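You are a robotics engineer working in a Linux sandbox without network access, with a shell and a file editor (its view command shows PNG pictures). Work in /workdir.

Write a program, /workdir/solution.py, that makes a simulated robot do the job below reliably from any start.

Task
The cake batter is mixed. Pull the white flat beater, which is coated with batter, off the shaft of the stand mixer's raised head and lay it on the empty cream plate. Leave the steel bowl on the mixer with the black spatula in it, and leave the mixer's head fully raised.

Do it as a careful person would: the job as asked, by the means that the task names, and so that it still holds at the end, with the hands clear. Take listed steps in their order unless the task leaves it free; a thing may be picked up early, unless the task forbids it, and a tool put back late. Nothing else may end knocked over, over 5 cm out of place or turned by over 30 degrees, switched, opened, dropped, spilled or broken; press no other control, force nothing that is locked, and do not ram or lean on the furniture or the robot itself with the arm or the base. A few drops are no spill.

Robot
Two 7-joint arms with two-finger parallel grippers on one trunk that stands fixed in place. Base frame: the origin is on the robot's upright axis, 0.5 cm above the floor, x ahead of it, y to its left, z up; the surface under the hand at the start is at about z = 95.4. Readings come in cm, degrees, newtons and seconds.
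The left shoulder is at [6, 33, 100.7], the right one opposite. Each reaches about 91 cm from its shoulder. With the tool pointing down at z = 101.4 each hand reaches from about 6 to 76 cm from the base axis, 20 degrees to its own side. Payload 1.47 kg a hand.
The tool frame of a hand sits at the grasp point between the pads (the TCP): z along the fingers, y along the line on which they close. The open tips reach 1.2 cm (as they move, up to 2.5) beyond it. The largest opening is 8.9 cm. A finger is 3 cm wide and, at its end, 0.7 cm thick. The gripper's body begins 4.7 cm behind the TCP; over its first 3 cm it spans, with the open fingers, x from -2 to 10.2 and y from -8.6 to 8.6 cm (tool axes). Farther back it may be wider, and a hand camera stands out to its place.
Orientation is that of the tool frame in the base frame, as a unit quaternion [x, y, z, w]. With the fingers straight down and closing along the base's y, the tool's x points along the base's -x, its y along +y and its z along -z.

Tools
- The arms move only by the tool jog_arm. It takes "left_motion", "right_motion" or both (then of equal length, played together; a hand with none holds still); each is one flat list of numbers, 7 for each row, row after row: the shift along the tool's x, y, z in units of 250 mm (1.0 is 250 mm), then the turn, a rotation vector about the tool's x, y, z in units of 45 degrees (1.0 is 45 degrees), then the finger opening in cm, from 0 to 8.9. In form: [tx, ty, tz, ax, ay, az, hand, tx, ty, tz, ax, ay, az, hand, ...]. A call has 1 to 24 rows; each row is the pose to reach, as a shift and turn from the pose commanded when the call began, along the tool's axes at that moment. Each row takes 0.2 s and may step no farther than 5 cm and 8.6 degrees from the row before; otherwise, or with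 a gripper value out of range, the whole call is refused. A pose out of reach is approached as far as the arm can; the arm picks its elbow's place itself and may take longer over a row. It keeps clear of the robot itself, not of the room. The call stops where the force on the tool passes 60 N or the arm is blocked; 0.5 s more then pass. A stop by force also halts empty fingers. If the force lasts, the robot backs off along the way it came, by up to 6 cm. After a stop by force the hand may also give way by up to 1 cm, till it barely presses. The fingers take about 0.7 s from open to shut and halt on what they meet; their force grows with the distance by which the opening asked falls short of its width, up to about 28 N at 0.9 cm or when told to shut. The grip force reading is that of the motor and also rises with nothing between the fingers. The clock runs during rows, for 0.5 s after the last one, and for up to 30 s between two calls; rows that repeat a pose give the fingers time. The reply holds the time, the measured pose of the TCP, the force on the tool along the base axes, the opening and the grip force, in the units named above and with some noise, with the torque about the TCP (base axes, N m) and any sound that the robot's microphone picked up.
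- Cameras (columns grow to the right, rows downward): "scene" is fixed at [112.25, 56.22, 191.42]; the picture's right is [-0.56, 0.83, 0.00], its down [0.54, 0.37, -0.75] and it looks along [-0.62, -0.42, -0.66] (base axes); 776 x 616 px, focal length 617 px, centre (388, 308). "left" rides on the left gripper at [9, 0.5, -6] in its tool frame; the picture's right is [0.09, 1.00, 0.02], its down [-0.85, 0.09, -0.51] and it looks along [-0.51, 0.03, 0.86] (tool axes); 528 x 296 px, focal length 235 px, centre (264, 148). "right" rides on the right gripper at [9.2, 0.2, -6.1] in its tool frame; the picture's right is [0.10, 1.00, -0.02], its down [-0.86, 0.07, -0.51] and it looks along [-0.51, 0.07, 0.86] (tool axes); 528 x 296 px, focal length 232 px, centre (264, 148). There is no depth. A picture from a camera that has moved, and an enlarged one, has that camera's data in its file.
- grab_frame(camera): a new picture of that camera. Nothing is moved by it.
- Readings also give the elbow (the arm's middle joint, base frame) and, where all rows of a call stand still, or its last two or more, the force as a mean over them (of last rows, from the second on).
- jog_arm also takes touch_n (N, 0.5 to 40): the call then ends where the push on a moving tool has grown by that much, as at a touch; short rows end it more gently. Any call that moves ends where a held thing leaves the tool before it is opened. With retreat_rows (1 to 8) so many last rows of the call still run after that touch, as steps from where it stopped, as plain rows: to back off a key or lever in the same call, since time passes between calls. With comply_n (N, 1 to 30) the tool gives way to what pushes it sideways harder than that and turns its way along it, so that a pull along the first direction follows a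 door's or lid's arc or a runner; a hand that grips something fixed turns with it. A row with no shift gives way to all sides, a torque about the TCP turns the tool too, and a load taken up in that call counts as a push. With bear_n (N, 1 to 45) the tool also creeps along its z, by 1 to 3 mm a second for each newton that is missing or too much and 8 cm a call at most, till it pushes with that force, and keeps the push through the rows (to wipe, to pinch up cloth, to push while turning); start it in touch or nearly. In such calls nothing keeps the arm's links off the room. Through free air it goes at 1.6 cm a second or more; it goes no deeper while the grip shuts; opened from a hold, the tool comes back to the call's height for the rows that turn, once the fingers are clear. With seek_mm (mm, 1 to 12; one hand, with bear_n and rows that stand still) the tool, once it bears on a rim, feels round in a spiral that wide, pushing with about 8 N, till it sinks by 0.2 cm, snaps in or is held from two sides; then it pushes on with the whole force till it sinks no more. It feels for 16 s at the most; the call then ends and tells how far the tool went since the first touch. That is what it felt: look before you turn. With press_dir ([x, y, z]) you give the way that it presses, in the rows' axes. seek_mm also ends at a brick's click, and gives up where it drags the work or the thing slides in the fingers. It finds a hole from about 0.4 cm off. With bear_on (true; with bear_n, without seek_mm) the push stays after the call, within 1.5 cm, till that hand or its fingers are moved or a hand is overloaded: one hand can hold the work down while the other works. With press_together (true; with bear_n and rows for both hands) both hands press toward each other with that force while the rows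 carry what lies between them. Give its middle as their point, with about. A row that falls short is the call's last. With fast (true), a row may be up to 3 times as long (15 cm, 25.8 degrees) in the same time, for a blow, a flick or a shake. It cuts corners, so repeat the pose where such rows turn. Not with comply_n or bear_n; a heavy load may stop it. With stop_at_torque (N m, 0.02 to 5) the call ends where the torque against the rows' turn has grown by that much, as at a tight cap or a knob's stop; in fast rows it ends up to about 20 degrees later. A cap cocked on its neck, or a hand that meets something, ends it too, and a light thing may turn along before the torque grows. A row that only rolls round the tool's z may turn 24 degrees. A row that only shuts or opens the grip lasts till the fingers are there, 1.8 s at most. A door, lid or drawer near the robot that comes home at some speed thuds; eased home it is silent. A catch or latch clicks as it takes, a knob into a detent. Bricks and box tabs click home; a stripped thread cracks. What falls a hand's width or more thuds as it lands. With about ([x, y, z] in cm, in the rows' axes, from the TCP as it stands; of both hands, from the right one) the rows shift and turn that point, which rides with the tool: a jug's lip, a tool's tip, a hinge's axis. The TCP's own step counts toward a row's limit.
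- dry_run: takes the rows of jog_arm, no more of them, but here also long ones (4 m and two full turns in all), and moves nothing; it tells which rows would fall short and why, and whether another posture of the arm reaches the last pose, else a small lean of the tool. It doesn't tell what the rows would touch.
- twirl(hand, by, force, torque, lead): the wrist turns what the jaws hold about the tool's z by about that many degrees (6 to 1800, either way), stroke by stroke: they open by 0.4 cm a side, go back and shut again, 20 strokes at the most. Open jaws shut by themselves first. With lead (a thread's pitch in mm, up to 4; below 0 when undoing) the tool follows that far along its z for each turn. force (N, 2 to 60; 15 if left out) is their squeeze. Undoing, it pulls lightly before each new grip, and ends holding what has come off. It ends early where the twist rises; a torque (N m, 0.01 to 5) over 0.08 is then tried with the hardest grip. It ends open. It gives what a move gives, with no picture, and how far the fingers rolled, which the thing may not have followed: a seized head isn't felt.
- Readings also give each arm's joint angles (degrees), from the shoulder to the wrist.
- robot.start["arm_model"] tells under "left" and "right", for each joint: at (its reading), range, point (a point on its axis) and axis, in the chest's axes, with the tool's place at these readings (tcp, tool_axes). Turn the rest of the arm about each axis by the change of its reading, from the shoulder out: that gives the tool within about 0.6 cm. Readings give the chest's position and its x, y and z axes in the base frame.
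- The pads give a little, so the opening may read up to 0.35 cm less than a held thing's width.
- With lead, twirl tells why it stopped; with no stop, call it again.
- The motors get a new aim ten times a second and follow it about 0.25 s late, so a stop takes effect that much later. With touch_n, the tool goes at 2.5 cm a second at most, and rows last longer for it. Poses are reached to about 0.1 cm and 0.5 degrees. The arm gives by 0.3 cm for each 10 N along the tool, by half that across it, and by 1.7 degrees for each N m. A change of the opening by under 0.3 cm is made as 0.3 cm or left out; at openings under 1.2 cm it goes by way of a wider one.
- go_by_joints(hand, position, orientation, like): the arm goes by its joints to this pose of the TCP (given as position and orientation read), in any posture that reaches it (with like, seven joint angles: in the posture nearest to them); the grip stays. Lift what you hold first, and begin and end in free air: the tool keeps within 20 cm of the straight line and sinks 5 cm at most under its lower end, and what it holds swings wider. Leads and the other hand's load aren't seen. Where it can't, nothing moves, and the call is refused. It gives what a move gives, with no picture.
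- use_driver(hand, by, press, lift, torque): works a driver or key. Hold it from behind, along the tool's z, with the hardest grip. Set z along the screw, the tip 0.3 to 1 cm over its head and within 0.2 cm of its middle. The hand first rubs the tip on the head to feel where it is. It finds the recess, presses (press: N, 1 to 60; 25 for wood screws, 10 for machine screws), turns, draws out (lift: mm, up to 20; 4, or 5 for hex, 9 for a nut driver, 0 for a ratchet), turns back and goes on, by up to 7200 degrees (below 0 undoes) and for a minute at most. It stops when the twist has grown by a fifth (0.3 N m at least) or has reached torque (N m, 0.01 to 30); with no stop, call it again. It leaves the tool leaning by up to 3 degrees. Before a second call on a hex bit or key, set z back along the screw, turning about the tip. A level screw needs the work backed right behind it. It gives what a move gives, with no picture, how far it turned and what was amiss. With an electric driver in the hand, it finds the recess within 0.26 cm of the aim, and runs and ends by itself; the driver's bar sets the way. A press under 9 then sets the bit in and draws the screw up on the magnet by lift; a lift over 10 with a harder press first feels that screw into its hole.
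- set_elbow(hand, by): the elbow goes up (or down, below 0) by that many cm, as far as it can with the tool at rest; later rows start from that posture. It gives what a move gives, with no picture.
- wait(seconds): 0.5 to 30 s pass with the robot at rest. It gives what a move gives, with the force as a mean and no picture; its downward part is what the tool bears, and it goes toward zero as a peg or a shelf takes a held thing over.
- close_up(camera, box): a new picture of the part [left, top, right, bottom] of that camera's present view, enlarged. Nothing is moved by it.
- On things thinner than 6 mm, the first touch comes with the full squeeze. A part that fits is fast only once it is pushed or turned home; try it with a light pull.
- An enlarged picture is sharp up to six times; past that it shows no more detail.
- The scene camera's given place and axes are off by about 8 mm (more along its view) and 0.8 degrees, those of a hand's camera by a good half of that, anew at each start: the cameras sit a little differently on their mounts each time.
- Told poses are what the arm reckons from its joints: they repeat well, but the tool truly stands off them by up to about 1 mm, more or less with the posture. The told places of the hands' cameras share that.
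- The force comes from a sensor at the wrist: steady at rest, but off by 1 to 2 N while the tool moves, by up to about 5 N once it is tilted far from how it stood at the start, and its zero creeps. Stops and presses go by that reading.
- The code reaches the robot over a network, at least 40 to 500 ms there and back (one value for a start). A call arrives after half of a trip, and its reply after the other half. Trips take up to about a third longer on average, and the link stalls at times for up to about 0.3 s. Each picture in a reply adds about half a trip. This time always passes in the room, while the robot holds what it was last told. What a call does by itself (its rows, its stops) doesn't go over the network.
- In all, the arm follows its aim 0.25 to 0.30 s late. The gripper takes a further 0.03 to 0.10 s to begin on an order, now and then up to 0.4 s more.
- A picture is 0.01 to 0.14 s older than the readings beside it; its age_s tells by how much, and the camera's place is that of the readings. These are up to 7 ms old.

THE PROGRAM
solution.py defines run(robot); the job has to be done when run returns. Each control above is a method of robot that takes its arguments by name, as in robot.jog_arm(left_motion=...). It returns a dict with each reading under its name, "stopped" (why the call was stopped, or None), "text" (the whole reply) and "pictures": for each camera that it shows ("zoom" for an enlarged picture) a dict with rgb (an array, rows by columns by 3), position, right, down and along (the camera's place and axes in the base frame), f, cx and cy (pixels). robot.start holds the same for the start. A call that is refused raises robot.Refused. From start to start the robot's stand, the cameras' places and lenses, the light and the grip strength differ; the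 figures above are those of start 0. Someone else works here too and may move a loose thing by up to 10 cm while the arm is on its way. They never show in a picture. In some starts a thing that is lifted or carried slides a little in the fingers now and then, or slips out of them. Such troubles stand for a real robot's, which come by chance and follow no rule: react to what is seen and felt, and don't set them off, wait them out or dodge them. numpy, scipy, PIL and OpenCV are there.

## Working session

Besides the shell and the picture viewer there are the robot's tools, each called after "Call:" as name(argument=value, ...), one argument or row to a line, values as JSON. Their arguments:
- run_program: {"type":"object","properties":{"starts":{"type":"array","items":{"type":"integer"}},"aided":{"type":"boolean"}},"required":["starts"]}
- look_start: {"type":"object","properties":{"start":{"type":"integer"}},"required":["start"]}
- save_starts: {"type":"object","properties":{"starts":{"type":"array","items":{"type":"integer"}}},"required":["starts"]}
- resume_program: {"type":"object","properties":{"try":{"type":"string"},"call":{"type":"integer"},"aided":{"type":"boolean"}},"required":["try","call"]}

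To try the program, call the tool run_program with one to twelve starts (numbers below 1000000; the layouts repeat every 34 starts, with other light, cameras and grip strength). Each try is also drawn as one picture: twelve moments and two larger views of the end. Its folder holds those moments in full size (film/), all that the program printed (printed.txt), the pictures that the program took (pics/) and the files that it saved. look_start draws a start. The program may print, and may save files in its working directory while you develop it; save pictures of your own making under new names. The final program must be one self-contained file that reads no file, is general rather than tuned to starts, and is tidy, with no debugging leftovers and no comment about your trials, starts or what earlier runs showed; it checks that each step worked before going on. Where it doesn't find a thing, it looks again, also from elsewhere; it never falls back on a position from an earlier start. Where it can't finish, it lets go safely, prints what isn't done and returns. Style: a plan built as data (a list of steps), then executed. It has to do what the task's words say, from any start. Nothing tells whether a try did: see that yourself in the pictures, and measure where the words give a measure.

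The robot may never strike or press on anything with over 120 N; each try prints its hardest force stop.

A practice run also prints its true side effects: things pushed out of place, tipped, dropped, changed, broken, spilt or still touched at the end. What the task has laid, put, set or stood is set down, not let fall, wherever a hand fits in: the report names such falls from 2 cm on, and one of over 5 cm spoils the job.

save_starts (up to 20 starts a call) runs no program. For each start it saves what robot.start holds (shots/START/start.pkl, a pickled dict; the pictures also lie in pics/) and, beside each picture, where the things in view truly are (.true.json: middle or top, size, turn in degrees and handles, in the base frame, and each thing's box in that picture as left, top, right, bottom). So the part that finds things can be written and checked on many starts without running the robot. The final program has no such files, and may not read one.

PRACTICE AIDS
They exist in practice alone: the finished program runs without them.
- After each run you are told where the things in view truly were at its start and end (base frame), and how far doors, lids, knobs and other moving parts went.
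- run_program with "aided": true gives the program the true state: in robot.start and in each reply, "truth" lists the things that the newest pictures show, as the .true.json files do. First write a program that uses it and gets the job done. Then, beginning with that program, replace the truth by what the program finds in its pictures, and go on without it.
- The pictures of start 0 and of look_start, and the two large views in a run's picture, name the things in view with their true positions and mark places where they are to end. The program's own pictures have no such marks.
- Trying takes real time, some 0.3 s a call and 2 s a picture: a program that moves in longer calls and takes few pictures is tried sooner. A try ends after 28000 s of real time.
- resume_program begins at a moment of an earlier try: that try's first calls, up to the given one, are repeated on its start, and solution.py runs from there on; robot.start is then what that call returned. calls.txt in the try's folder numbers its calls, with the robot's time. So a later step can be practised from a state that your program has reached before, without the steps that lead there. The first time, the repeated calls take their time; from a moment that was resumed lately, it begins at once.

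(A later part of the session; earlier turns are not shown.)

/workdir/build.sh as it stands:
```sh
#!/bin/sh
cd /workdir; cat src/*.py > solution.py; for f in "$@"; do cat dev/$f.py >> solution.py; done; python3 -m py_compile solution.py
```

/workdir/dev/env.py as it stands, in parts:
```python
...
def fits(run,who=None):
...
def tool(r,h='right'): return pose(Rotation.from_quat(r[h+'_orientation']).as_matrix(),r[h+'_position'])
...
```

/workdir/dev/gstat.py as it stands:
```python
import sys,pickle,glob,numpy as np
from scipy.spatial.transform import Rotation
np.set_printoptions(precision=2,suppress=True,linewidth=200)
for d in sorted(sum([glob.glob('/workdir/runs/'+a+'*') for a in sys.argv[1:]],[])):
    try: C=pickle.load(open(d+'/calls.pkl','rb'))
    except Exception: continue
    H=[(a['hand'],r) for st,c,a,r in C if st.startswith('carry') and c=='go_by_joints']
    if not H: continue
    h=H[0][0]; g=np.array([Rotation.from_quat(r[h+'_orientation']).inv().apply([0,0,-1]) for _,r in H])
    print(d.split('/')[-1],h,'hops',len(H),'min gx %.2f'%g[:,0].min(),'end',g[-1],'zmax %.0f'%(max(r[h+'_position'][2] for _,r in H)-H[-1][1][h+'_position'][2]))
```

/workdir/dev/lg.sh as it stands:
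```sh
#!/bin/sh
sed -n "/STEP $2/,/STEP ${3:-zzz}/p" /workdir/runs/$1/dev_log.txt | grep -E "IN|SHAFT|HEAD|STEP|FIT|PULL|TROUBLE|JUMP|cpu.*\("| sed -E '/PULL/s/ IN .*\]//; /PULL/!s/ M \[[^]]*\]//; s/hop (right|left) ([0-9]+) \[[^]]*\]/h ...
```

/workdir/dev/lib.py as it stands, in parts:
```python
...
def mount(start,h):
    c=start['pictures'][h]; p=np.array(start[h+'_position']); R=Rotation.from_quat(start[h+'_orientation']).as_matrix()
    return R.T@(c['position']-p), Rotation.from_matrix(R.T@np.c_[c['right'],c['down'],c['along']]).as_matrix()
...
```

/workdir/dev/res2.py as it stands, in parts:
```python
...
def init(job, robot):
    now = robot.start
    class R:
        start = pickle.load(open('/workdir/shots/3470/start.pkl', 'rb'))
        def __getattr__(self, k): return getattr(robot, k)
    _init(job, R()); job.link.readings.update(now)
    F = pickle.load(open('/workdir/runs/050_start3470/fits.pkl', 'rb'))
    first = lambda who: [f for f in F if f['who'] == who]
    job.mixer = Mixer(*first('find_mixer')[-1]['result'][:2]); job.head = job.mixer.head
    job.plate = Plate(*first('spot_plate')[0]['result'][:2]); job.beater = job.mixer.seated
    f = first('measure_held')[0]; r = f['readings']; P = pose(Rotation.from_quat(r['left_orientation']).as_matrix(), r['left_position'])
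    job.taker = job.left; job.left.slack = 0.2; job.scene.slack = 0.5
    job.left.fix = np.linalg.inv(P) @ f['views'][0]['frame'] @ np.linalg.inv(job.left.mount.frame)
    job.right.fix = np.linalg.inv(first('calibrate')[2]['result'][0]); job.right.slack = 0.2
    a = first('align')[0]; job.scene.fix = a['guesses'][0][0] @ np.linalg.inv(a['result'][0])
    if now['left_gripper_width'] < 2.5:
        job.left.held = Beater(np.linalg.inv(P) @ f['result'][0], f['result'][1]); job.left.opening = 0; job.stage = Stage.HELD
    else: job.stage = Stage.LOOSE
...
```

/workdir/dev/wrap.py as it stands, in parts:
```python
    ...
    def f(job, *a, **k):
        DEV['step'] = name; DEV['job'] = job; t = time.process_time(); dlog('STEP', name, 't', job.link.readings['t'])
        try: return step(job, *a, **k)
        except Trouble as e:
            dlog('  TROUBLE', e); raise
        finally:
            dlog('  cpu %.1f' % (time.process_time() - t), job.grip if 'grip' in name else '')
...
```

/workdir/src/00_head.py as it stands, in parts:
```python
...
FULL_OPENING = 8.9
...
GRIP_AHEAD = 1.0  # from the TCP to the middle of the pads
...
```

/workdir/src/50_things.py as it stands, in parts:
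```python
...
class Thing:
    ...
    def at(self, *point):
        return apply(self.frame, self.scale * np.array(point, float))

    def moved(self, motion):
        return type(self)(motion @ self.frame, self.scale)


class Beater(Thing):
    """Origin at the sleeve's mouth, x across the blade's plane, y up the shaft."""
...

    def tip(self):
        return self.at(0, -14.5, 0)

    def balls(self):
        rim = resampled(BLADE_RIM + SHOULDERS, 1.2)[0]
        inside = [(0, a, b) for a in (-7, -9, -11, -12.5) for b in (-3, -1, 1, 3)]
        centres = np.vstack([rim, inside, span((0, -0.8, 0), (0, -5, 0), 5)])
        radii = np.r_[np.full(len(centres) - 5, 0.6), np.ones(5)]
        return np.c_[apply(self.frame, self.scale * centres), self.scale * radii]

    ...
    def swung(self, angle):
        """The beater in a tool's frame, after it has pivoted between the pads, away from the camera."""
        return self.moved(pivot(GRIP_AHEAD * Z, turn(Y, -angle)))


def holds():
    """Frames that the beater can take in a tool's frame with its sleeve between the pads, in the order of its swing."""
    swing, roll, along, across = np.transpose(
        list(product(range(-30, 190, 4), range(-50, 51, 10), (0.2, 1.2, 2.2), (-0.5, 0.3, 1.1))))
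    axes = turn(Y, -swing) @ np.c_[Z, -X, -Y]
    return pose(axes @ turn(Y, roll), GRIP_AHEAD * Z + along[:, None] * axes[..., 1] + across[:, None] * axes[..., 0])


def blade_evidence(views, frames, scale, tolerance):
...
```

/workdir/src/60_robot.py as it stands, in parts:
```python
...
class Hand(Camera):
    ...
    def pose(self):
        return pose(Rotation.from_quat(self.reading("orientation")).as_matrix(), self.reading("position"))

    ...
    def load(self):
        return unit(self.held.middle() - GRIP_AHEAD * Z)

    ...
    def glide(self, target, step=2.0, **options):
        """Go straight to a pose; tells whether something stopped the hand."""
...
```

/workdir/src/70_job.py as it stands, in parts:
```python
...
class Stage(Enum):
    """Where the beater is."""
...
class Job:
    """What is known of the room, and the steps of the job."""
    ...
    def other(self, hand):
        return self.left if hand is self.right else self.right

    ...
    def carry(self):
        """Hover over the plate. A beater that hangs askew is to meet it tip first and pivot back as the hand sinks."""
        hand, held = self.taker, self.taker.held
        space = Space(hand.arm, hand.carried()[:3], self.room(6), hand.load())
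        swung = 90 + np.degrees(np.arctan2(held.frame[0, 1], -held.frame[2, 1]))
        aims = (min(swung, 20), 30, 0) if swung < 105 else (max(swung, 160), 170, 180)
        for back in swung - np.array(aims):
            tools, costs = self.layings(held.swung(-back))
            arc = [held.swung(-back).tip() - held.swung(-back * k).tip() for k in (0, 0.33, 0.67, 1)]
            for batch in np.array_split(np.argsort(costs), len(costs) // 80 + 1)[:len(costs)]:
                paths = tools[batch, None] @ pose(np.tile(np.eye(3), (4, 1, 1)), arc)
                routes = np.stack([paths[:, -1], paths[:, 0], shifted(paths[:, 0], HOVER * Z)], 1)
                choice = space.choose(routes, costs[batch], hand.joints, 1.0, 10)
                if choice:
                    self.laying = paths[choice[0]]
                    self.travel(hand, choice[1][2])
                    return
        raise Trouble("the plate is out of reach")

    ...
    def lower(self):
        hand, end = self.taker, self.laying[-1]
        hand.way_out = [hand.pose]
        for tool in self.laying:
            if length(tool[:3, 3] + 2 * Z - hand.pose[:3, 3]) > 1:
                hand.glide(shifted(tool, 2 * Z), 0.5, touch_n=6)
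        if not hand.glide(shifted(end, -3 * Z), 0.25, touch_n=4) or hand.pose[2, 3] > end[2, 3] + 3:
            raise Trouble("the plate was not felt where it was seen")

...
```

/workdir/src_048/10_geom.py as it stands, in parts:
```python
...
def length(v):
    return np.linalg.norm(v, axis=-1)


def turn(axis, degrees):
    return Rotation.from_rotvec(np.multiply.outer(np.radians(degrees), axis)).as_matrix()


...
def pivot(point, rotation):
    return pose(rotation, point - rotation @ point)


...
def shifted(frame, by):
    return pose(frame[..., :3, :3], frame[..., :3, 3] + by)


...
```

Call:
run_program(
  starts=[3415,3429,3449,3463,3504,3467,3470,290,285],
  aided=true,
)

```text
start 3415: the program ran to its end; ended at 193 s after 137 calls; force stops 0; side effects: none; picture: runs/056_start3415/film.png
truly, at the start (base frame, cm): flat beater middle [72.6, 13.6, 128.0], turned 59.0 degrees; cream side plate middle [86.0, -23.0, 99.9], turned 76.0 degrees; striped dish cloth middle [52.9, 43.8, 97.9], its own corners [[60.8, 36.5, 97.7], [60.8, 37.1, 97.9], [60.5, 37.2, 98.1], [60.0, 36.7, 98.3]], 26% lying open; mixer head middle [69.1, 32.4, 131.4], turned to 57.0 degrees (shut 0.0, open 57.0); ring biscuit middle [59.8, 60.6, 114.9], turned 20.0 degrees; ring biscuit middle [62.8, 57.9, 114.3], turned 57.0 degrees; ring biscuit middle [59.4, 61.1, 111.3], turned -137.0 degrees; ring biscuit middle [63.7, 57.3, 110.8], turned -112.0 degrees; ring biscuit middle [66.8, 55.1, 113.8], turned -142.0 degrees; beater shaft middle [71.3, 20.5, 132.6], turned to -0.0 degrees (shut 0.0, open 360.0); ring biscuit middle [61.2, 62.0, 113.0], turned 80.0 degrees; mixer gear hub middle [71.1, 21.5, 135.2], turned to -0.0 degrees (shut 0.0, open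 360.0); ring biscuit middle [58.6, 65.1, 114.3], turned -1.0 degrees; ring biscuit middle [67.1, 57.6, 114.5], turned 94.0 degrees; stand mixer middle [70.9, 22.0, 110.0], turned 101.0 degrees; ring biscuit middle [62.7, 61.5, 109.8], turned 25.0 degrees
truly, at the end (base frame, cm): flat beater middle [86.4, -23.5, 100.3], turned -45.0 degrees; cream side plate middle [86.0, -22.9, 99.9], turned 75.0 degrees; mixer gear hub middle [71.1, 21.6, 135.2], turned to 1.6 degrees (shut 0.0, open 360.0); beater shaft middle [71.2, 20.5, 132.6], turned to 3.9 degrees (shut 0.0, open 360.0); mixer head middle [69.1, 32.4, 131.4], turned to 57.0 degrees (shut 0.0, open 57.0); rubber spatula middle [71.1, 5.4, 115.3], turned -100.0 degrees; mixer speed dial middle [76.4, 34.6, 133.2], turned to 0.0 degrees (shut 0.0, open 180.0); plastic chopping board middle [75.9, -28.9, 98.2], turned 94.0 degrees; steel mixing bowl middle [72.8, 12.2, 110.4], turned 93.0 degrees
truly, parts that move: mixer head turns from 0 (shut) to 57 (open) degrees: 57 at the start, 57 to 57 on the way, 57 at the end; beater shaft turns from 0 (shut) to 360 (open) degrees: -0 at the start, -0 to 4.9 on the way, 3.9 at the end; mixer gear hub turns from 0 (shut) to 360 (open) degrees: -0 at the start, -0 to 2 on the way, 1.6 at the end; mixer speed dial turns from 0 (shut) to 180 (open) degrees: 0 at the start, 0 to 0 on the way, 0 at the end
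done: the beater lies on the plate

start 3429: the program ran to its end; ended at 163 s after 130 calls; force stops 0; side effects: none; picture: runs/056_start3429/film.png
truly, at the start (base frame, cm): flat beater middle [65.5, 19.9, 128.2], turned 63.0 degrees; cream side plate middle [79.9, -17.9, 100.2], turned -85.0 degrees; mixer head middle [60.7, 38.3, 131.6], turned to 57.0 degrees (shut 0.0, open 57.0); striped dish cloth middle [43.9, 48.6, 98.2], its own corners [[52.2, 41.8, 98.0], [52.2, 42.5, 98.2], [51.9, 42.5, 98.4], [51.5, 42.0, 98.6]], 26% lying open; beater shaft middle [63.7, 26.7, 132.8], turned to -0.0 degrees (shut 0.0, open 360.0); mixer gear hub middle [63.5, 27.7, 135.3], turned to -0.0 degrees (shut 0.0, open 360.0); stand mixer middle [63.3, 28.2, 110.3], turned 104.0 degrees; ring biscuit middle [52.3, 62.6, 115.8], turned 61.0 degrees; ring biscuit middle [48.9, 65.2, 116.4], turned 24.0 degrees; ring biscuit middle [56.8, 59.8, 115.2], turned -138.0 degrees; ring biscuit middle [53.2, 61.9, 112.0], turned -108.0 degrees; mixer speed dial middle [67.9, 40.9, 133.4], turned to 0.0 degrees (shut 0.0, open 180.0); ring biscuit middle [48.4, 65.7, 112.6], turned -134.0 degrees; ring biscuit middle [54.4, 63.3, 114.5], turned 126.0 degrees; ring biscuit middle [56.9, 62.5, 116.0], turned 98.0 degrees; steel mixing bowl middle [65.8, 18.5, 110.6], turned 96.0 degrees
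truly, at the end (base frame, cm): flat beater middle [80.3, -17.9, 100.5], turned -13.0 degrees; cream side plate middle [79.6, -17.8, 100.2], turned -87.0 degrees; mixer gear hub middle [63.5, 27.7, 135.3], turned to -0.7 degrees (shut 0.0, open 360.0); beater shaft middle [63.7, 26.7, 132.8], turned to -1.7 degrees (shut 0.0, open 360.0); mixer head middle [60.7, 38.3, 131.6], turned to 57.0 degrees (shut 0.0, open 57.0); mixer speed dial middle [67.9, 40.9, 133.4], turned to 0.0 degrees (shut 0.0, open 180.0); plastic chopping board middle [71.6, -22.2, 98.5], turned 98.0 degrees; wire whisk middle [72.3, -43.7, 100.8], turned 64.0 degrees; rubber spatula middle [64.6, 11.6, 115.5], turned -96.0 degrees
truly, parts that move: mixer head turns from 0 (shut) to 57 (open) degrees: 57 at the start, 57 to 57 on the way, 57 at the end; beater shaft turns from 0 (shut) to 360 (open) degrees: -0 at the start, -1.7 to 5.1 on the way, -1.7 at the end; mixer gear hub turns from 0 (shut) to 360 (open) degrees: -0 at the start, -0.7 to 2.1 on the way, -0.7 at the end; mixer speed dial turns from 0 (shut) to 180 (open) degrees: 0 at the start, 0 to 0 on the way, 0 at the end
done: the beater lies on the plate

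start 3449: the program ran to its end; ended at 192 s after 139 calls; force stops 0; side effects: none; picture: runs/056_start3449/film.png
truly, at the start (base frame, cm): flat beater middle [72.6, 13.6, 128.0], turned 59.0 degrees; cream side plate middle [86.0, -23.0, 99.9], turned 76.0 degrees; striped dish cloth middle [52.9, 43.8, 97.9], its own corners [[60.8, 36.5, 97.7], [60.8, 37.1, 97.9], [60.5, 37.2, 98.1], [60.0, 36.7, 98.3]], 26% lying open; mixer head middle [69.1, 32.4, 131.4], turned to 57.0 degrees (shut 0.0, open 57.0); ring biscuit middle [59.8, 60.6, 114.9], turned 20.0 degrees; ring biscuit middle [59.4, 61.1, 111.3], turned -137.0 degrees; beater shaft middle [71.3, 20.5, 132.6], turned to -0.0 degrees (shut 0.0, open 360.0); ring biscuit middle [61.2, 62.0, 113.0], turned 80.0 degrees; mixer gear hub middle [71.1, 21.5, 135.2], turned to -0.0 degrees (shut 0.0, open 360.0); ring biscuit middle [58.6, 65.1, 114.3], turned -1.0 degrees; stand mixer middle [70.9, 22.0, 110.0], turned 101.0 degrees; ring biscuit middle [62.7, 61.5, 109.8], turned 25.0 degrees; ring biscuit middle [61.5, 64.0, 111.8], turned 58.0 degrees; ring biscuit middle [59.0, 66.7, 110.5], turned 176.0 degrees; ring biscuit middle [60.7, 66.3, 113.5], turned 143.0 degrees; ring biscuit middle [64.3, 60.6, 107.2], turned -119.0 degrees
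truly, at the end (base frame, cm): flat beater middle [85.0, -23.0, 100.2], turned 8.0 degrees; cream side plate middle [85.3, -23.0, 99.9], turned 75.0 degrees; mixer gear hub middle [71.1, 21.6, 135.2], turned to -4.2 degrees (shut 0.0, open 360.0); beater shaft middle [71.4, 20.6, 132.6], turned to -10.0 degrees (shut 0.0, open 360.0); mixer head middle [69.1, 32.4, 131.4], turned to 57.0 degrees (shut 0.0, open 57.0); plastic chopping board middle [75.9, -28.9, 98.2], turned 94.0 degrees; wire whisk middle [78.4, -49.0, 100.7], turned 50.0 degrees; rubber spatula middle [71.1, 5.4, 115.3], turned -100.0 degrees
truly, parts that move: mixer head turns from 0 (shut) to 57 (open) degrees: 57 at the start, 57 to 57 on the way, 57 at the end; beater shaft turns from 0 (shut) to 360 (open) degrees: -0 at the start, -10 to 6.8 on the way, -10 at the end; mixer gear hub turns from 0 (shut) to 360 (open) degrees: -0 at the start, -4.2 to 2.9 on the way, -4.2 at the end; mixer speed dial turns from 0 (shut) to 180 (open) degrees: 0 at the start, 0 to 0 on the way, 0 at the end
done: the beater lies on the plate

start 3463: the program ran to its end; ended at 209 s after 148 calls; force stops 0; side effects: none; picture: runs/056_start3463/film.png
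truly, at the start (base frame, cm): flat beater middle [65.5, 19.9, 128.2], turned 63.0 degrees; cream side plate middle [79.9, -17.9, 100.2], turned -85.0 degrees; mixer head middle [60.7, 38.3, 131.6], turned to 57.0 degrees (shut 0.0, open 57.0); striped dish cloth middle [43.9, 48.6, 98.2], its own corners [[52.2, 41.8, 98.0], [52.2, 42.5, 98.2], [51.9, 42.5, 98.4], [51.5, 42.0, 98.6]], 26% lying open; beater shaft middle [63.7, 26.7, 132.8], turned to -0.0 degrees (shut 0.0, open 360.0); mixer gear hub middle [63.5, 27.7, 135.3], turned to -0.0 degrees (shut 0.0, open 360.0); stand mixer middle [63.3, 28.2, 110.3], turned 104.0 degrees; ring biscuit middle [52.3, 62.6, 115.8], turned 61.0 degrees; ring biscuit middle [56.8, 59.8, 115.2], turned -138.0 degrees; ring biscuit middle [53.2, 61.9, 112.0], turned -108.0 degrees; mixer speed dial middle [67.9, 40.9, 133.4], turned to 0.0 degrees (shut 0.0, open 180.0); ring biscuit middle [48.4, 65.7, 112.6], turned -134.0 degrees; ring biscuit middle [54.4, 63.3, 114.5], turned 126.0 degrees; ring biscuit middle [56.9, 62.5, 116.0], turned 98.0 degrees; steel mixing bowl middle [65.8, 18.5, 110.6], turned 96.0 degrees; rubber spatula middle [64.6, 11.5, 115.6], turned -96.0 degrees
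truly, at the end (base frame, cm): flat beater middle [80.5, -17.9, 100.5], turned -27.0 degrees; cream side plate middle [79.9, -17.6, 100.2], turned -83.0 degrees; mixer gear hub middle [63.5, 27.7, 135.3], turned to 3.5 degrees (shut 0.0, open 360.0); beater shaft middle [63.6, 26.6, 132.8], turned to 8.4 degrees (shut 0.0, open 360.0); mixer head middle [60.7, 38.3, 131.6], turned to 57.0 degrees (shut 0.0, open 57.0); mixer speed dial middle [67.8, 40.9, 133.4], turned to 0.0 degrees (shut 0.0, open 180.0); rubber spatula middle [64.6, 11.6, 115.5], turned -96.0 degrees; plastic chopping board middle [71.6, -22.2, 98.5], turned 98.0 degrees; steel mixing bowl middle [65.8, 18.5, 110.6], turned 96.0 degrees
truly, parts that move: mixer head turns from 0 (shut) to 57 (open) degrees: 57 at the start, 57 to 57 on the way, 57 at the end; beater shaft turns from 0 (shut) to 360 (open) degrees: -0 at the start, -0 to 11.1 on the way, 8.4 at the end; mixer gear hub turns from 0 (shut) to 360 (open) degrees: -0 at the start, -0 to 4.6 on the way, 3.5 at the end; mixer speed dial turns from 0 (shut) to 180 (open) degrees: 0 at the start, 0 to 0 on the way, 0 at the end
done: the beater lies on the plate

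start 3504: the program ran to its end; ended at 181 s after 134 calls; force stops 0; side effects: none; picture: runs/056_start3504/film.png
truly, at the start (base frame, cm): flat beater middle [76.1, 27.4, 126.0], turned 50.0 degrees; cream side plate middle [80.6, -9.0, 98.3], turned 51.0 degrees; vanilla bottle cap middle [54.9, -62.6, 114.7], turned 176.0 degrees; vanilla bottle middle [54.9, -62.6, 105.6], turned 176.0 degrees; wire whisk middle [66.1, -33.9, 98.8], turned 114.0 degrees
truly, at the end (base frame, cm): flat beater middle [81.0, -9.2, 98.8], turned -57.0 degrees; cream side plate middle [80.5, -8.9, 98.3], turned 49.0 degrees; rubber spatula middle [73.4, 19.6, 113.5], turned -109.0 degrees; plastic chopping board middle [72.7, -14.5, 96.7], turned 85.0 degrees; vanilla bottle cap middle [54.9, -62.6, 114.7], turned 176.0 degrees; steel mixing bowl middle [76.1, 26.0, 108.6], turned 84.0 degrees; wire whisk middle [66.1, -33.9, 98.8], turned 114.0 degrees; mixer gear hub middle [75.9, 35.3, 133.0], turned to -1.7 degrees (shut 0.0, open 360.0); vanilla bottle middle [54.9, -62.6, 105.6], turned 176.0 degrees
truly, parts that move: mixer gear hub turns from 0 (shut) to 360 (open) degrees: 0 at the start, -2 to 0.2 on the way, -1.7 at the end; mixer head turns from 0 (shut) to 57 (open) degrees: 57 at the start, 56.8 to 57 on the way, 57 at the end; beater shaft turns from 0 (shut) to 360 (open) degrees: 0 at the start, -4.7 to 0.5 on the way, -4 at the end; mixer speed dial turns from 0 (shut) to 180 (open) degrees: 0 at the start, 0 to 0 on the way, 0 at the end
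done: the beater lies on the plate

start 3467: the program ran to its end; ended at 202 s after 159 calls; force stops 0; side effects: none; picture: runs/056_start3467/film.png
truly, at the start (base frame, cm): flat beater middle [67.6, 20.9, 128.6], turned 50.0 degrees; cream side plate middle [73.4, -15.2, 100.3], turned 12.0 degrees; mixer head middle [67.0, 39.9, 132.0], turned to 57.0 degrees (shut 0.0, open 57.0); beater shaft middle [67.4, 27.9, 133.1], turned to -0.0 degrees (shut 0.0, open 360.0); mixer gear hub middle [67.4, 28.9, 135.7], turned to -0.0 degrees (shut 0.0, open 360.0); striped dish cloth middle [52.7, 53.8, 98.4], its own corners [[59.4, 45.3, 98.2], [59.6, 45.9, 98.3], [59.3, 46.0, 98.5], [58.7, 45.6, 98.7]], 26% lying open; rubber spatula middle [64.9, 12.8, 115.8], turned -109.0 degrees; wire whisk middle [63.2, -41.7, 100.8], turned 75.0 degrees; stand mixer middle [67.3, 29.4, 110.5], turned 92.0 degrees; steel mixing bowl middle [67.7, 19.4, 110.9], turned 84.0 degrees; plastic chopping board middle [64.4, -21.9, 98.7], turned 85.0 degrees; mixer speed dial middle [74.6, 41.0, 133.8], turned to -0.0 degrees (shut 0.0, open 180.0); vanilla bottle middle [55.5, -67.5, 107.7], turned 149.0 degrees
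truly, at the end (base frame, cm): flat beater middle [73.9, -16.7, 101.0], turned -60.0 degrees; cream side plate middle [73.4, -15.1, 100.3], turned 11.0 degrees; rubber spatula middle [64.9, 12.8, 115.8], turned -109.0 degrees; plastic chopping board middle [64.4, -21.9, 98.7], turned 85.0 degrees; steel mixing bowl middle [67.7, 19.4, 110.9], turned 84.0 degrees; beater shaft middle [67.4, 27.9, 133.1], turned to 1.5 degrees (shut 0.0, open 360.0); mixer gear hub middle [67.4, 28.9, 135.7], turned to 0.6 degrees (shut 0.0, open 360.0); wire whisk middle [63.2, -41.7, 100.8], turned 75.0 degrees; stand mixer middle [67.3, 29.4, 110.5], turned 92.0 degrees; vanilla bottle middle [55.5, -67.5, 107.7], turned 149.0 degrees
truly, parts that move: mixer head turns from 0 (shut) to 57 (open) degrees: 57 at the start, 56.8 to 57 on the way, 57 at the end; beater shaft turns from 0 (shut) to 360 (open) degrees: -0 at the start, -4.2 to 1.6 on the way, 1.5 at the end; mixer gear hub turns from 0 (shut) to 360 (open) degrees: -0 at the start, -1.7 to 0.7 on the way, 0.6 at the end; mixer speed dial turns from 0 (shut) to 180 (open) degrees: -0 at the start, -0 to -0 on the way, 0 at the end
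done: the beater lies on the plate

start 3470: the program ran to its end; ended at 225 s after 175 calls; force stops 0; side effects: shell plate was pushed out of place; picture: runs/056_start3470/film.png
truly, at the start (base frame, cm): flat beater middle [76.1, 27.4, 126.0], turned 50.0 degrees; cream side plate middle [80.6, -9.0, 98.3], turned 51.0 degrees; vanilla bottle cap middle [54.9, -62.6, 114.7], turned 176.0 degrees; vanilla bottle middle [54.9, -62.6, 105.6], turned 176.0 degrees; wire whisk middle [69.9, -31.2, 99.0], turned 69.0 degrees
truly, at the end (base frame, cm): flat beater middle [85.6, -7.8, 99.0], turned -53.0 degrees; cream side plate middle [85.2, -5.7, 98.3], turned 63.0 degrees; rubber spatula middle [73.4, 19.6, 113.5], turned -109.0 degrees; plastic chopping board middle [72.7, -14.5, 96.7], turned 85.0 degrees; steel mixing bowl middle [76.1, 26.0, 108.6], turned 84.0 degrees; beater shaft middle [75.9, 34.3, 130.5], turned to -0.6 degrees (shut 0.0, open 360.0); mixer gear hub middle [75.9, 35.3, 133.0], turned to -0.3 degrees (shut 0.0, open 360.0); vanilla bottle cap middle [54.9, -62.6, 114.7], turned 176.0 degrees; wire whisk middle [69.9, -31.2, 99.0], turned 69.0 degrees; stand mixer middle [75.8, 35.8, 108.3], turned 92.0 degrees
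truly, parts that move: mixer gear hub turns from 0 (shut) to 360 (open) degrees: 0 at the start, -1.1 to 0.2 on the way, -0.3 at the end; beater shaft turns from 0 (shut) to 360 (open) degrees: 0 at the start, -2.7 to 0.6 on the way, -0.6 at the end; mixer head turns from 0 (shut) to 57 (open) degrees: 57 at the start, 56.8 to 57 on the way, 57 at the end; mixer speed dial turns from 0 (shut) to 180 (open) degrees: 0 at the start, 0 to 0 on the way, 0 at the end
could not see that the plate is under it: the plate is no longer where it was
done: the beater lies on the plate

start 290: the program ran to its end; ended at 169 s after 131 calls; force stops 0; side effects: none; picture: runs/056_start290/film.png
truly, at the start (base frame, cm): flat beater middle [66.7, 17.6, 126.4], turned 52.0 degrees; cream side plate middle [75.8, -19.1, 98.6], turned 8.0 degrees; mixer head middle [65.5, 36.4, 129.7], turned to 57.0 degrees (shut 0.0, open 57.0); beater shaft middle [66.3, 24.5, 130.9], turned to 0.0 degrees (shut 0.0, open 360.0); mixer gear hub middle [66.2, 25.5, 133.5], turned to 0.0 degrees (shut 0.0, open 360.0); stand mixer middle [66.1, 26.0, 108.5], turned 94.0 degrees; mixer speed dial middle [72.9, 37.7, 131.6], turned to 0.0 degrees (shut 0.0, open 180.0); striped dish cloth middle [50.9, 49.5, 96.6], its own corners [[57.8, 41.4, 96.4], [58.0, 42.1, 96.5], [57.7, 42.1, 96.7], [57.1, 41.7, 96.9]], 26% lying open; rubber spatula middle [64.3, 9.5, 113.8], turned -107.0 degrees; steel mixing bowl middle [66.8, 16.1, 108.9], turned 86.0 degrees; ring biscuit middle [65.9, 58.9, 112.4], turned -149.0 degrees; ring biscuit middle [62.2, 62.2, 113.0], turned 50.0 degrees; ring biscuit middle [63.0, 61.4, 109.4], turned -119.0 degrees; ring biscuit middle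 [59.6, 65.2, 113.6], turned 13.0 degrees; ring biscuit middle [66.5, 61.3, 113.2], turned 88.0 degrees; ring biscuit middle [64.3, 62.5, 111.7], turned 116.0 degrees
truly, at the end (base frame, cm): flat beater middle [76.0, -19.4, 99.0], turned -28.0 degrees; cream side plate middle [75.8, -19.1, 98.6], turned 8.0 degrees; mixer gear hub middle [66.2, 25.5, 133.5], turned to 3.0 degrees (shut 0.0, open 360.0); beater shaft middle [66.2, 24.5, 130.9], turned to 7.2 degrees (shut 0.0, open 360.0); mixer head middle [65.5, 36.4, 129.7], turned to 57.0 degrees (shut 0.0, open 57.0); mixer speed dial middle [72.9, 37.7, 131.6], turned to 0.0 degrees (shut 0.0, open 180.0); wire whisk middle [62.7, -42.6, 99.4], turned 71.0 degrees; plastic chopping board middle [65.0, -24.7, 96.9], turned 87.0 degrees; vanilla bottle cap middle [46.4, -68.5, 114.9], turned 93.0 degrees; rubber spatula middle [64.3, 9.6, 113.7], turned -107.0 degrees
truly, parts that move: mixer head turns from 0 (shut) to 57 (open) degrees: 57 at the start, 57 to 57 on the way, 57 at the end; beater shaft turns from 0 (shut) to 360 (open) degrees: 0 at the start, -0.1 to 7.2 on the way, 7.2 at the end; mixer gear hub turns from 0 (shut) to 360 (open) degrees: 0 at the start, 0 to 3 on the way, 3 at the end; mixer speed dial turns from 0 (shut) to 180 (open) degrees: 0 at the start, 0 to 0 on the way, 0 at the end
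done: the beater lies on the plate

start 285: the program ran to its end; ended at 189 s after 130 calls; force stops 0; side effects: none; picture: runs/056_start285/film.png
truly, at the start (base frame, cm): flat beater middle [50.9, 16.7, 116.8], turned 57.0 degrees; cream side plate middle [62.6, -16.2, 91.2], turned 36.0 degrees; glass jar lid middle [47.7, 63.4, 122.4], turned 90.0 degrees; ring biscuit middle [40.6, 59.6, 105.5], turned 18.0 degrees; ring biscuit middle [39.6, 63.8, 104.9], turned -3.0 degrees; ring biscuit middle [43.2, 56.9, 104.9], turned 55.0 degrees; ring biscuit middle [41.9, 60.8, 103.6], turned 78.0 degrees; ring biscuit middle [44.6, 61.2, 105.3], turned 86.0 degrees; ring biscuit middle [40.1, 60.1, 102.1], turned -139.0 degrees; mixer head middle [48.3, 33.8, 119.8], turned to 57.0 degrees (shut 0.0, open 57.0); ring biscuit middle [47.6, 57.9, 106.4], turned 86.0 degrees; ring biscuit middle [46.1, 62.0, 106.3], turned 112.0 degrees; ring biscuit middle [41.8, 66.4, 105.2], turned 94.0 degrees; ring biscuit middle [41.6, 64.9, 104.1], turned 141.0 degrees; ring biscuit middle [45.2, 57.4, 103.7], turned 120.0 degrees; ring biscuit middle [47.3, 56.4, 105.1], turned 92.0 degrees
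truly, at the end (base frame, cm): flat beater middle [62.8, -16.5, 91.5], turned -61.0 degrees; cream side plate middle [62.6, -16.1, 91.2], turned 36.0 degrees; mixer gear hub middle [49.8, 23.9, 123.2], turned to 1.6 degrees (shut 0.0, open 360.0); beater shaft middle [49.9, 23.0, 120.9], turned to 3.9 degrees (shut 0.0, open 360.0); mixer head middle [48.3, 33.8, 119.8], turned to 57.0 degrees (shut 0.0, open 57.0); mixer speed dial middle [55.1, 35.5, 121.5], turned to 0.0 degrees (shut 0.0, open 180.0); plastic chopping board middle [52.4, -22.1, 89.7], turned 92.0 degrees; rubber spatula middle [49.3, 9.2, 105.1], turned -102.0 degrees; wire whisk middle [45.5, -39.9, 91.7], turned 82.0 degrees
truly, parts that move: mixer head turns from 0 (shut) to 57 (open) degrees: 57 at the start, 57 to 57 on the way, 57 at the end; mixer gear hub turns from 0 (shut) to 360 (open) degrees: 0 at the start, -0.1 to 1.7 on the way, 1.6 at the end; beater shaft turns from 0 (shut) to 360 (open) degrees: 0 at the start, -0.3 to 4.2 on the way, 3.9 at the end; mixer speed dial turns from 0 (shut) to 180 (open) degrees: 0 at the start, 0 to 0 on the way, 0 at the end
done: the beater lies on the plate
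```

```bash
cd /workdir; python dev/gstat.py 056; for d in runs/056*; do echo $d $(grep -E "FIT   pitch" $d/dev_log.txt | awk '{printf "(%s,%s) ",$3,$5}') $(grep -c JUMP $d/dev_log.txt) $(grep -c "not seen" $d/dev_log.txt); done; sh dev/lg.sh 056_start3470 "lift the" "find the beater" | grep -v spot_plate | cut -c1-125
```

```text
056_start285 right hops 8 min gx 0.17 end [ 0.17 -0.49  0.85] zmax 36
056_start290 right hops 5 min gx 0.20 end [ 0.2  -0.5   0.84] zmax 32
056_start3415 right hops 11 min gx -0.18 end [ 0.16 -0.82  0.56] zmax 36
056_start3429 right hops 12 min gx -0.11 end [ 0.17 -0.6   0.78] zmax 26
056_start3449 right hops 15 min gx -0.24 end [ 0.06 -0.68  0.73] zmax 57
056_start3463 right hops 11 min gx -0.16 end [ 0.19 -0.68  0.71] zmax 27
056_start3467 left hops 9 min gx -0.56 end [-0.11 -0.64  0.76] zmax 33
056_start3470 left hops 8 min gx -0.50 end [-0.14 -0.71  0.69] zmax 31
056_start3504 left hops 9 min gx -0.48 end [-0.09 -0.68  0.73] zmax 30
runs/056_start285 (5,30) (-45,13) (-49,14) 0 0
runs/056_start290 (7,30) (-60,45) (-60,45) 0 0
runs/056_start3415 (5,43) (-24,44) (-24,44) 0 0
runs/056_start3429 (5,37) (6,36) 0 0
runs/056_start3449 (5,43) (12,44) (11,44) 0 0
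runs/056_start3463 (6,43) (-103,45) (-103,45) 0 0
runs/056_start3467 (-16,28) (-63,23) (-62,23) 0 0
runs/056_start3470 (-23,21) (-97,17) (-98,16) (-36,33) (-51,43) (-52,44) 1 0
runs/056_start3504 (-15,31) (-13,29) 0 0
STEP lift the beater clear t 105.5
    78 l [74.34, 28.03, 134.11] F [0.9, 0.1, -2.9] w 1.95 25.0 IN [6.8 0.  4.3] g [0.5 0.8 0.3]
STEP see how the beater is held t 108.8
  FIT measure_held [0.5  0.02 0.47] [-0.29  0.07 -0.11] tilt -0.1 yaw -0.4
  FIT   pitch -23 roll 21 grip at [-0.18  0.24  0.25]
STEP make way t 108.8
STEP carry the beater to the plate t 123.9
   . 92 hop 2 [67.63, 26.7, 144.21] 1.92 IN [ 6.9 -0.   4.4] g [0.2 0.9 0.3]
   . 93 hop 2 [63.7, 18.14, 144.4] 1.92 IN [6.8 0.1 4.4] g [-0.1  0.9  0.4]
   . 94 hop 2 [64.26, 8.68, 134.01] 1.95 IN [6.7 0.  4.6] g [-0.3  0.7  0.6]
   . 95 hop 1 [65.31, 5.38, 125.51] 1.95 IN [ 6.8 -0.   4.7] g [-0.4  0.6  0.7]
   . 96 hop 0 [66.07, 3.52, 115.39] 1.95 IN [6.7 0.  4.6] g [-0.3  0.4  0.9]
   . 97 hop 1 [69.38, -4.33, 112.83] 1.92 IN [ 6.7 -0.   4.6] g [-0.5 -0.1  0.9]
   . 98 hop 2 [72.79, -9.72, 111.46] 1.92 IN [0.7 0.  8.2] g [-0.3 -0.5  0.8]
STEP line it up t 134.0
  FIT measure_held [0.54 0.42 0.54] [ 0.01 -0.14  0.03] tilt -0.2 yaw 0.1
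  FIT   pitch -97 roll 17 grip at [ 1.48 -0.17 -0.53]
   . 107 hop 2 [74.51, -5.27, 116.61] 1.92 IN [ 0.7 -0.   8.2] g [-0.3 -0.6  0.8]
   . 108 hop 3 [75.39, -0.89, 122.01] 1.92 IN [0.7 0.  8.2] g [-0.3 -0.7  0.7]
  FIT measure_held [0.5  0.37 0.11] [ 0.02 -0.15  0.09] tilt -0.7 yaw 0.4
  FIT   pitch -98 roll 16 grip at [ 1.59 -0.21 -0.53]
STEP lower it onto the plate t 144.3
    117 l [75.54, -0.82, 115.12] F [0.4, -0.2, -2.7] w 1.92 25.4 IN [0.7 0.  8.1] g [-0.3 -0.7  0.7]
    118 l [73.28, -6.07, 112.47] F [0.0, 0.3, -2.5] w 1.92 25.2 IN [0.7 0.1 8.2] g [-0.3 -0.7  0.7]
    119 l [73.15, -9.56, 109.95] F [0.5, -0.1, -2.4] w 1.92 25.3 IN [ 1.2 -0.   8.1] g [-0.3 -0.7  0.7] stopped in row 11 (le
  TROUBLE? MOVED cream side plate [80.6, -9.0, 98.3] [84.7, -5.7, 98.3] t 163.1
    120 l [75.81, -14.46, 103.87] F [-0.2, -0.6, 0.4] w 2.0 24.9 IN [5.9 0.  6.1] g [-0.3 -0.7  0.7]
    121 l [75.79, -14.49, 101.86] F [0.8, -0.5, 0.4] w 2.0 25.2 IN [6.7 0.1 5.3] g [-0.3 -0.7  0.7] stopped in row 12 (left h
STEP see that the plate is under it t 166.1
  TROUBLE the plate is no longer where it was
    125 l [75.5, -0.85, 121.88] F [0.5, 0.0, -2.7] w 1.95 25.4 IN [ 6.5 -0.   5.6] g [-0.3 -0.6  0.7]
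STEP see how the beater is held t 172.3
  FIT measure_held [0.6  0.01 0.63] [-0.16  0.05 -0.03] tilt -1.5 yaw 0.4
  FIT   pitch -36 roll 33 grip at [ 0.21  0.53 -0.02]
STEP make way t 172.3
STEP carry the beater to the plate t 177.7
   . 132 hop 0 [76.62, -6.41, 113.75] 1.92 IN [ 5.2 -0.1  6.8] g [-0.1 -0.7  0.7]
STEP line it up t 179.2
  FIT measure_held [0.61 0.12 0.53] [-0.02 -0.02  0.  ] tilt -0.3 yaw 1.6
  FIT   pitch -51 roll 43 grip at [ 0.42  0.57 -0.22]
   . 141 hop 4 [75.43, -8.11, 118.23] 1.92 IN [5.3 0.  6.8] g [ 0.  -0.7  0.7]
   . 142 hop 1 [76.71, -5.69, 116.34] 1.92 IN [ 5.3 -0.   6.8] g [-0.2 -0.7  0.7]
  FIT measure_held [0.62 0.15 0.56] [-0.02 -0.05  0.03] tilt 0.0 yaw 1.0
  FIT   pitch -52 roll 44 grip at [ 0.49  0.53 -0.31]
STEP lower it onto the plate t 189.4
    151 l [76.69, -5.79, 109.42] F [0.6, 0.3, -2.6] w 1.92 24.4 IN [ 5.2 -0.1  6.8] g [-0.2 -0.7  0.7]
    152 l [76.96, -7.72, 107.72] F [0.5, 0.3, -2.8] w 1.92 25.2 IN [ 5.3 -0.1  6.8] g [-0.2 -0.7  0.7]
    153 l [77.65, -9.65, 105.87] F [0.5, -0.1, -2.9] w 1.92 25.1 IN [ 5.2 -0.1  6.9] g [-0.2 -0.7  0.7]
  TROUBLE? MOVED cream side plate [84.7, -5.7, 98.3] [85.3, -5.8, 98.3] t 203.2
    154 l [78.72, -11.3, 104.21] F [-0.3, -0.5, 1.7] w 1.92 24.8 IN [5.9 0.1 6.3] g [-0.2 -0.7  0.7]
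    155 l [78.64, -11.28, 102.14] F [0.2, 0.5, 1.1] w 1.95 24.9 IN [6.7 0.1 5.1] g [-0.2 -0.7  0.7] stopped in row 11 (left h
STEP see that the plate is under it t 206.1
STEP let go of it t 206.1
    159 l [78.64, -11.19, 102.37] F [1.1, -0.2, 0.8] w 2.88 0.1 IN [ 6.1 -0.   6. ] g [-0.2 -0.7  0.7]
    160 l [75.97, -10.18, 105.02] F [0.5, 0.1, -0.8] w 2.91 0.0 IN [6.1 0.1 9.9] g [-0.2 -0.7  0.7]
STEP find the beater t 213.2
```

```bash
cd /workdir && python - <<'EOF'
def sub(f, a, b):
    p=f if '/' in f else 'src/'+f; s=open(p).read(); assert s.count(a)==1,(f,a,s.count(a)); open(p,'w').write(s.replace(a,b))
sub('50_things.py','''        return self.moved(pivot(GRIP_AHEAD * Z, turn(Y, -angle)))
''','''        return self.moved(pivot(GRIP_AHEAD * Z, turn(Y, -angle)))

    def arcs(self, tools, angle):
        """Ways to some tool poses on which the held beater pivots back by an angle while its lowest point stays put."""
        steps = [self.swung(-part).balls()[:, :3] for part in np.linspace(angle, 0, 7)]
        way = [tools]
        for after, before in zip(steps, steps[1:]):
            lowest = np.argmin(tools[:, 2, :3] @ (after + before).T, 1)
            way.insert(0, shifted(way[0], np.einsum("nij,nj->ni", tools[:, :3, :3], (after - before)[lowest])))
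        return np.stack(way, 1)
''')
sub('70_job.py','''            arc = [held.swung(-back).tip() - held.swung(-back * k).tip() for k in (0, 0.33, 0.67, 1)]
''','')
sub('70_job.py','tools[batch, None] @ pose(np.tile(np.eye(3), (4, 1, 1)), arc)','held.arcs(tools[batch], back)')
sub('50_things.py','''    def tip(self):
        return self.at(0, -14.5, 0)

''','')
sub('70_job.py','''            if length(tool[:3, 3] + 2 * Z - hand.pose[:3, 3]) > 1:
                hand.glide(shifted(tool, 2 * Z), 0.5, touch_n=6)
''','''            target = shifted(tool, max(end[2, 3] + 2 - tool[2, 3], 0) * Z)
            if length(target[:3, 3] - hand.pose[:3, 3]) > 0.7:
                hand.glide(target, 0.5, touch_n=6)
''')
s=open('dev/res2.py').read()
s=s.replace("'/workdir/shots/3470/start.pkl'","f'/workdir/shots/{START}/start.pkl'").replace("'/workdir/runs/050_start3470/fits.pkl'","f'/workdir/runs/{RUN}/fits.pkl'")
s=s.replace("    now = robot.start\n","""    now = robot.start
    import glob
    def miss(d): return min(np.abs(np.subtract(c[3]['left_position'] + c[3]['right_position'], now['left_position'] + now['right_position'])).sum() for c in pickle.load(open(d + '/calls.pkl', 'rb')) if 'left_position' in c[3])
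    RUN = min(glob.glob('/workdir/runs/056_*'), key=miss).split('/')[-1]; START = RUN.split('start')[1]
""")
i=s.index("    f = first('measure_held')[0]")
s=s[:i]+'''    f = first('measure_held')[0]; r = f['readings']; h = job.taker = getattr(job, f['taker'])
    for hand, v in zip((job.other(h), h), f['views'][1::-1]):
        P = pose(Rotation.from_quat(r[hand.name + '_orientation']).as_matrix(), r[hand.name + '_position'])
        hand.fix = np.linalg.inv(P) @ v['frame'] @ np.linalg.inv(hand.mount.frame); hand.slack = 0.2
        hand.opening = FULL_OPENING if now[hand.name + '_gripper_width'] > 5 else 0
    a = first('align')[0]; job.scene.fix = a['guesses'][0][0] @ np.linalg.inv(a['result'][0]); job.scene.slack = 0.5
    h.held = Beater(np.linalg.inv(P) @ f['result'][0], f['result'][1]); job.stage = Stage.HELD
Job.__init__ = init
'''
open('dev/res3.py','w').write(s)
EOF
grep -c "\.tip()" src/*.py | grep -v ":0"; ./build.sh wrap res3; for s in 3470 3463 3467 290; do t=$(grep -m1 "STEP line" runs/056_start$s/dev_log.txt | awk '{print $NF}'); echo $s $(grep -A1 " $t s" runs/056_start$s/calls.txt); done
```

```text
3470 98 134.0 s go_by_joints 99 135.1 s wait
3463 94 140.0 s go_by_joints 95 141.2 s wait
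3467 117 156.5 s go_by_joints 118 157.7 s wait
290 91 125.3 s go_by_joints 92 126.5 s wait
```

Call:
save_starts(
  starts=[3463,3467,290],
)

```text
shots/3463: start.pkl, pics/000_scene.true.json, pics/000_right.true.json, pics/000_left.true.json
shots/3467: start.pkl, pics/000_scene.true.json, pics/000_right.true.json, pics/000_left.true.json
shots/290: start.pkl, pics/000_scene.true.json, pics/000_right.true.json, pics/000_left.true.json
```

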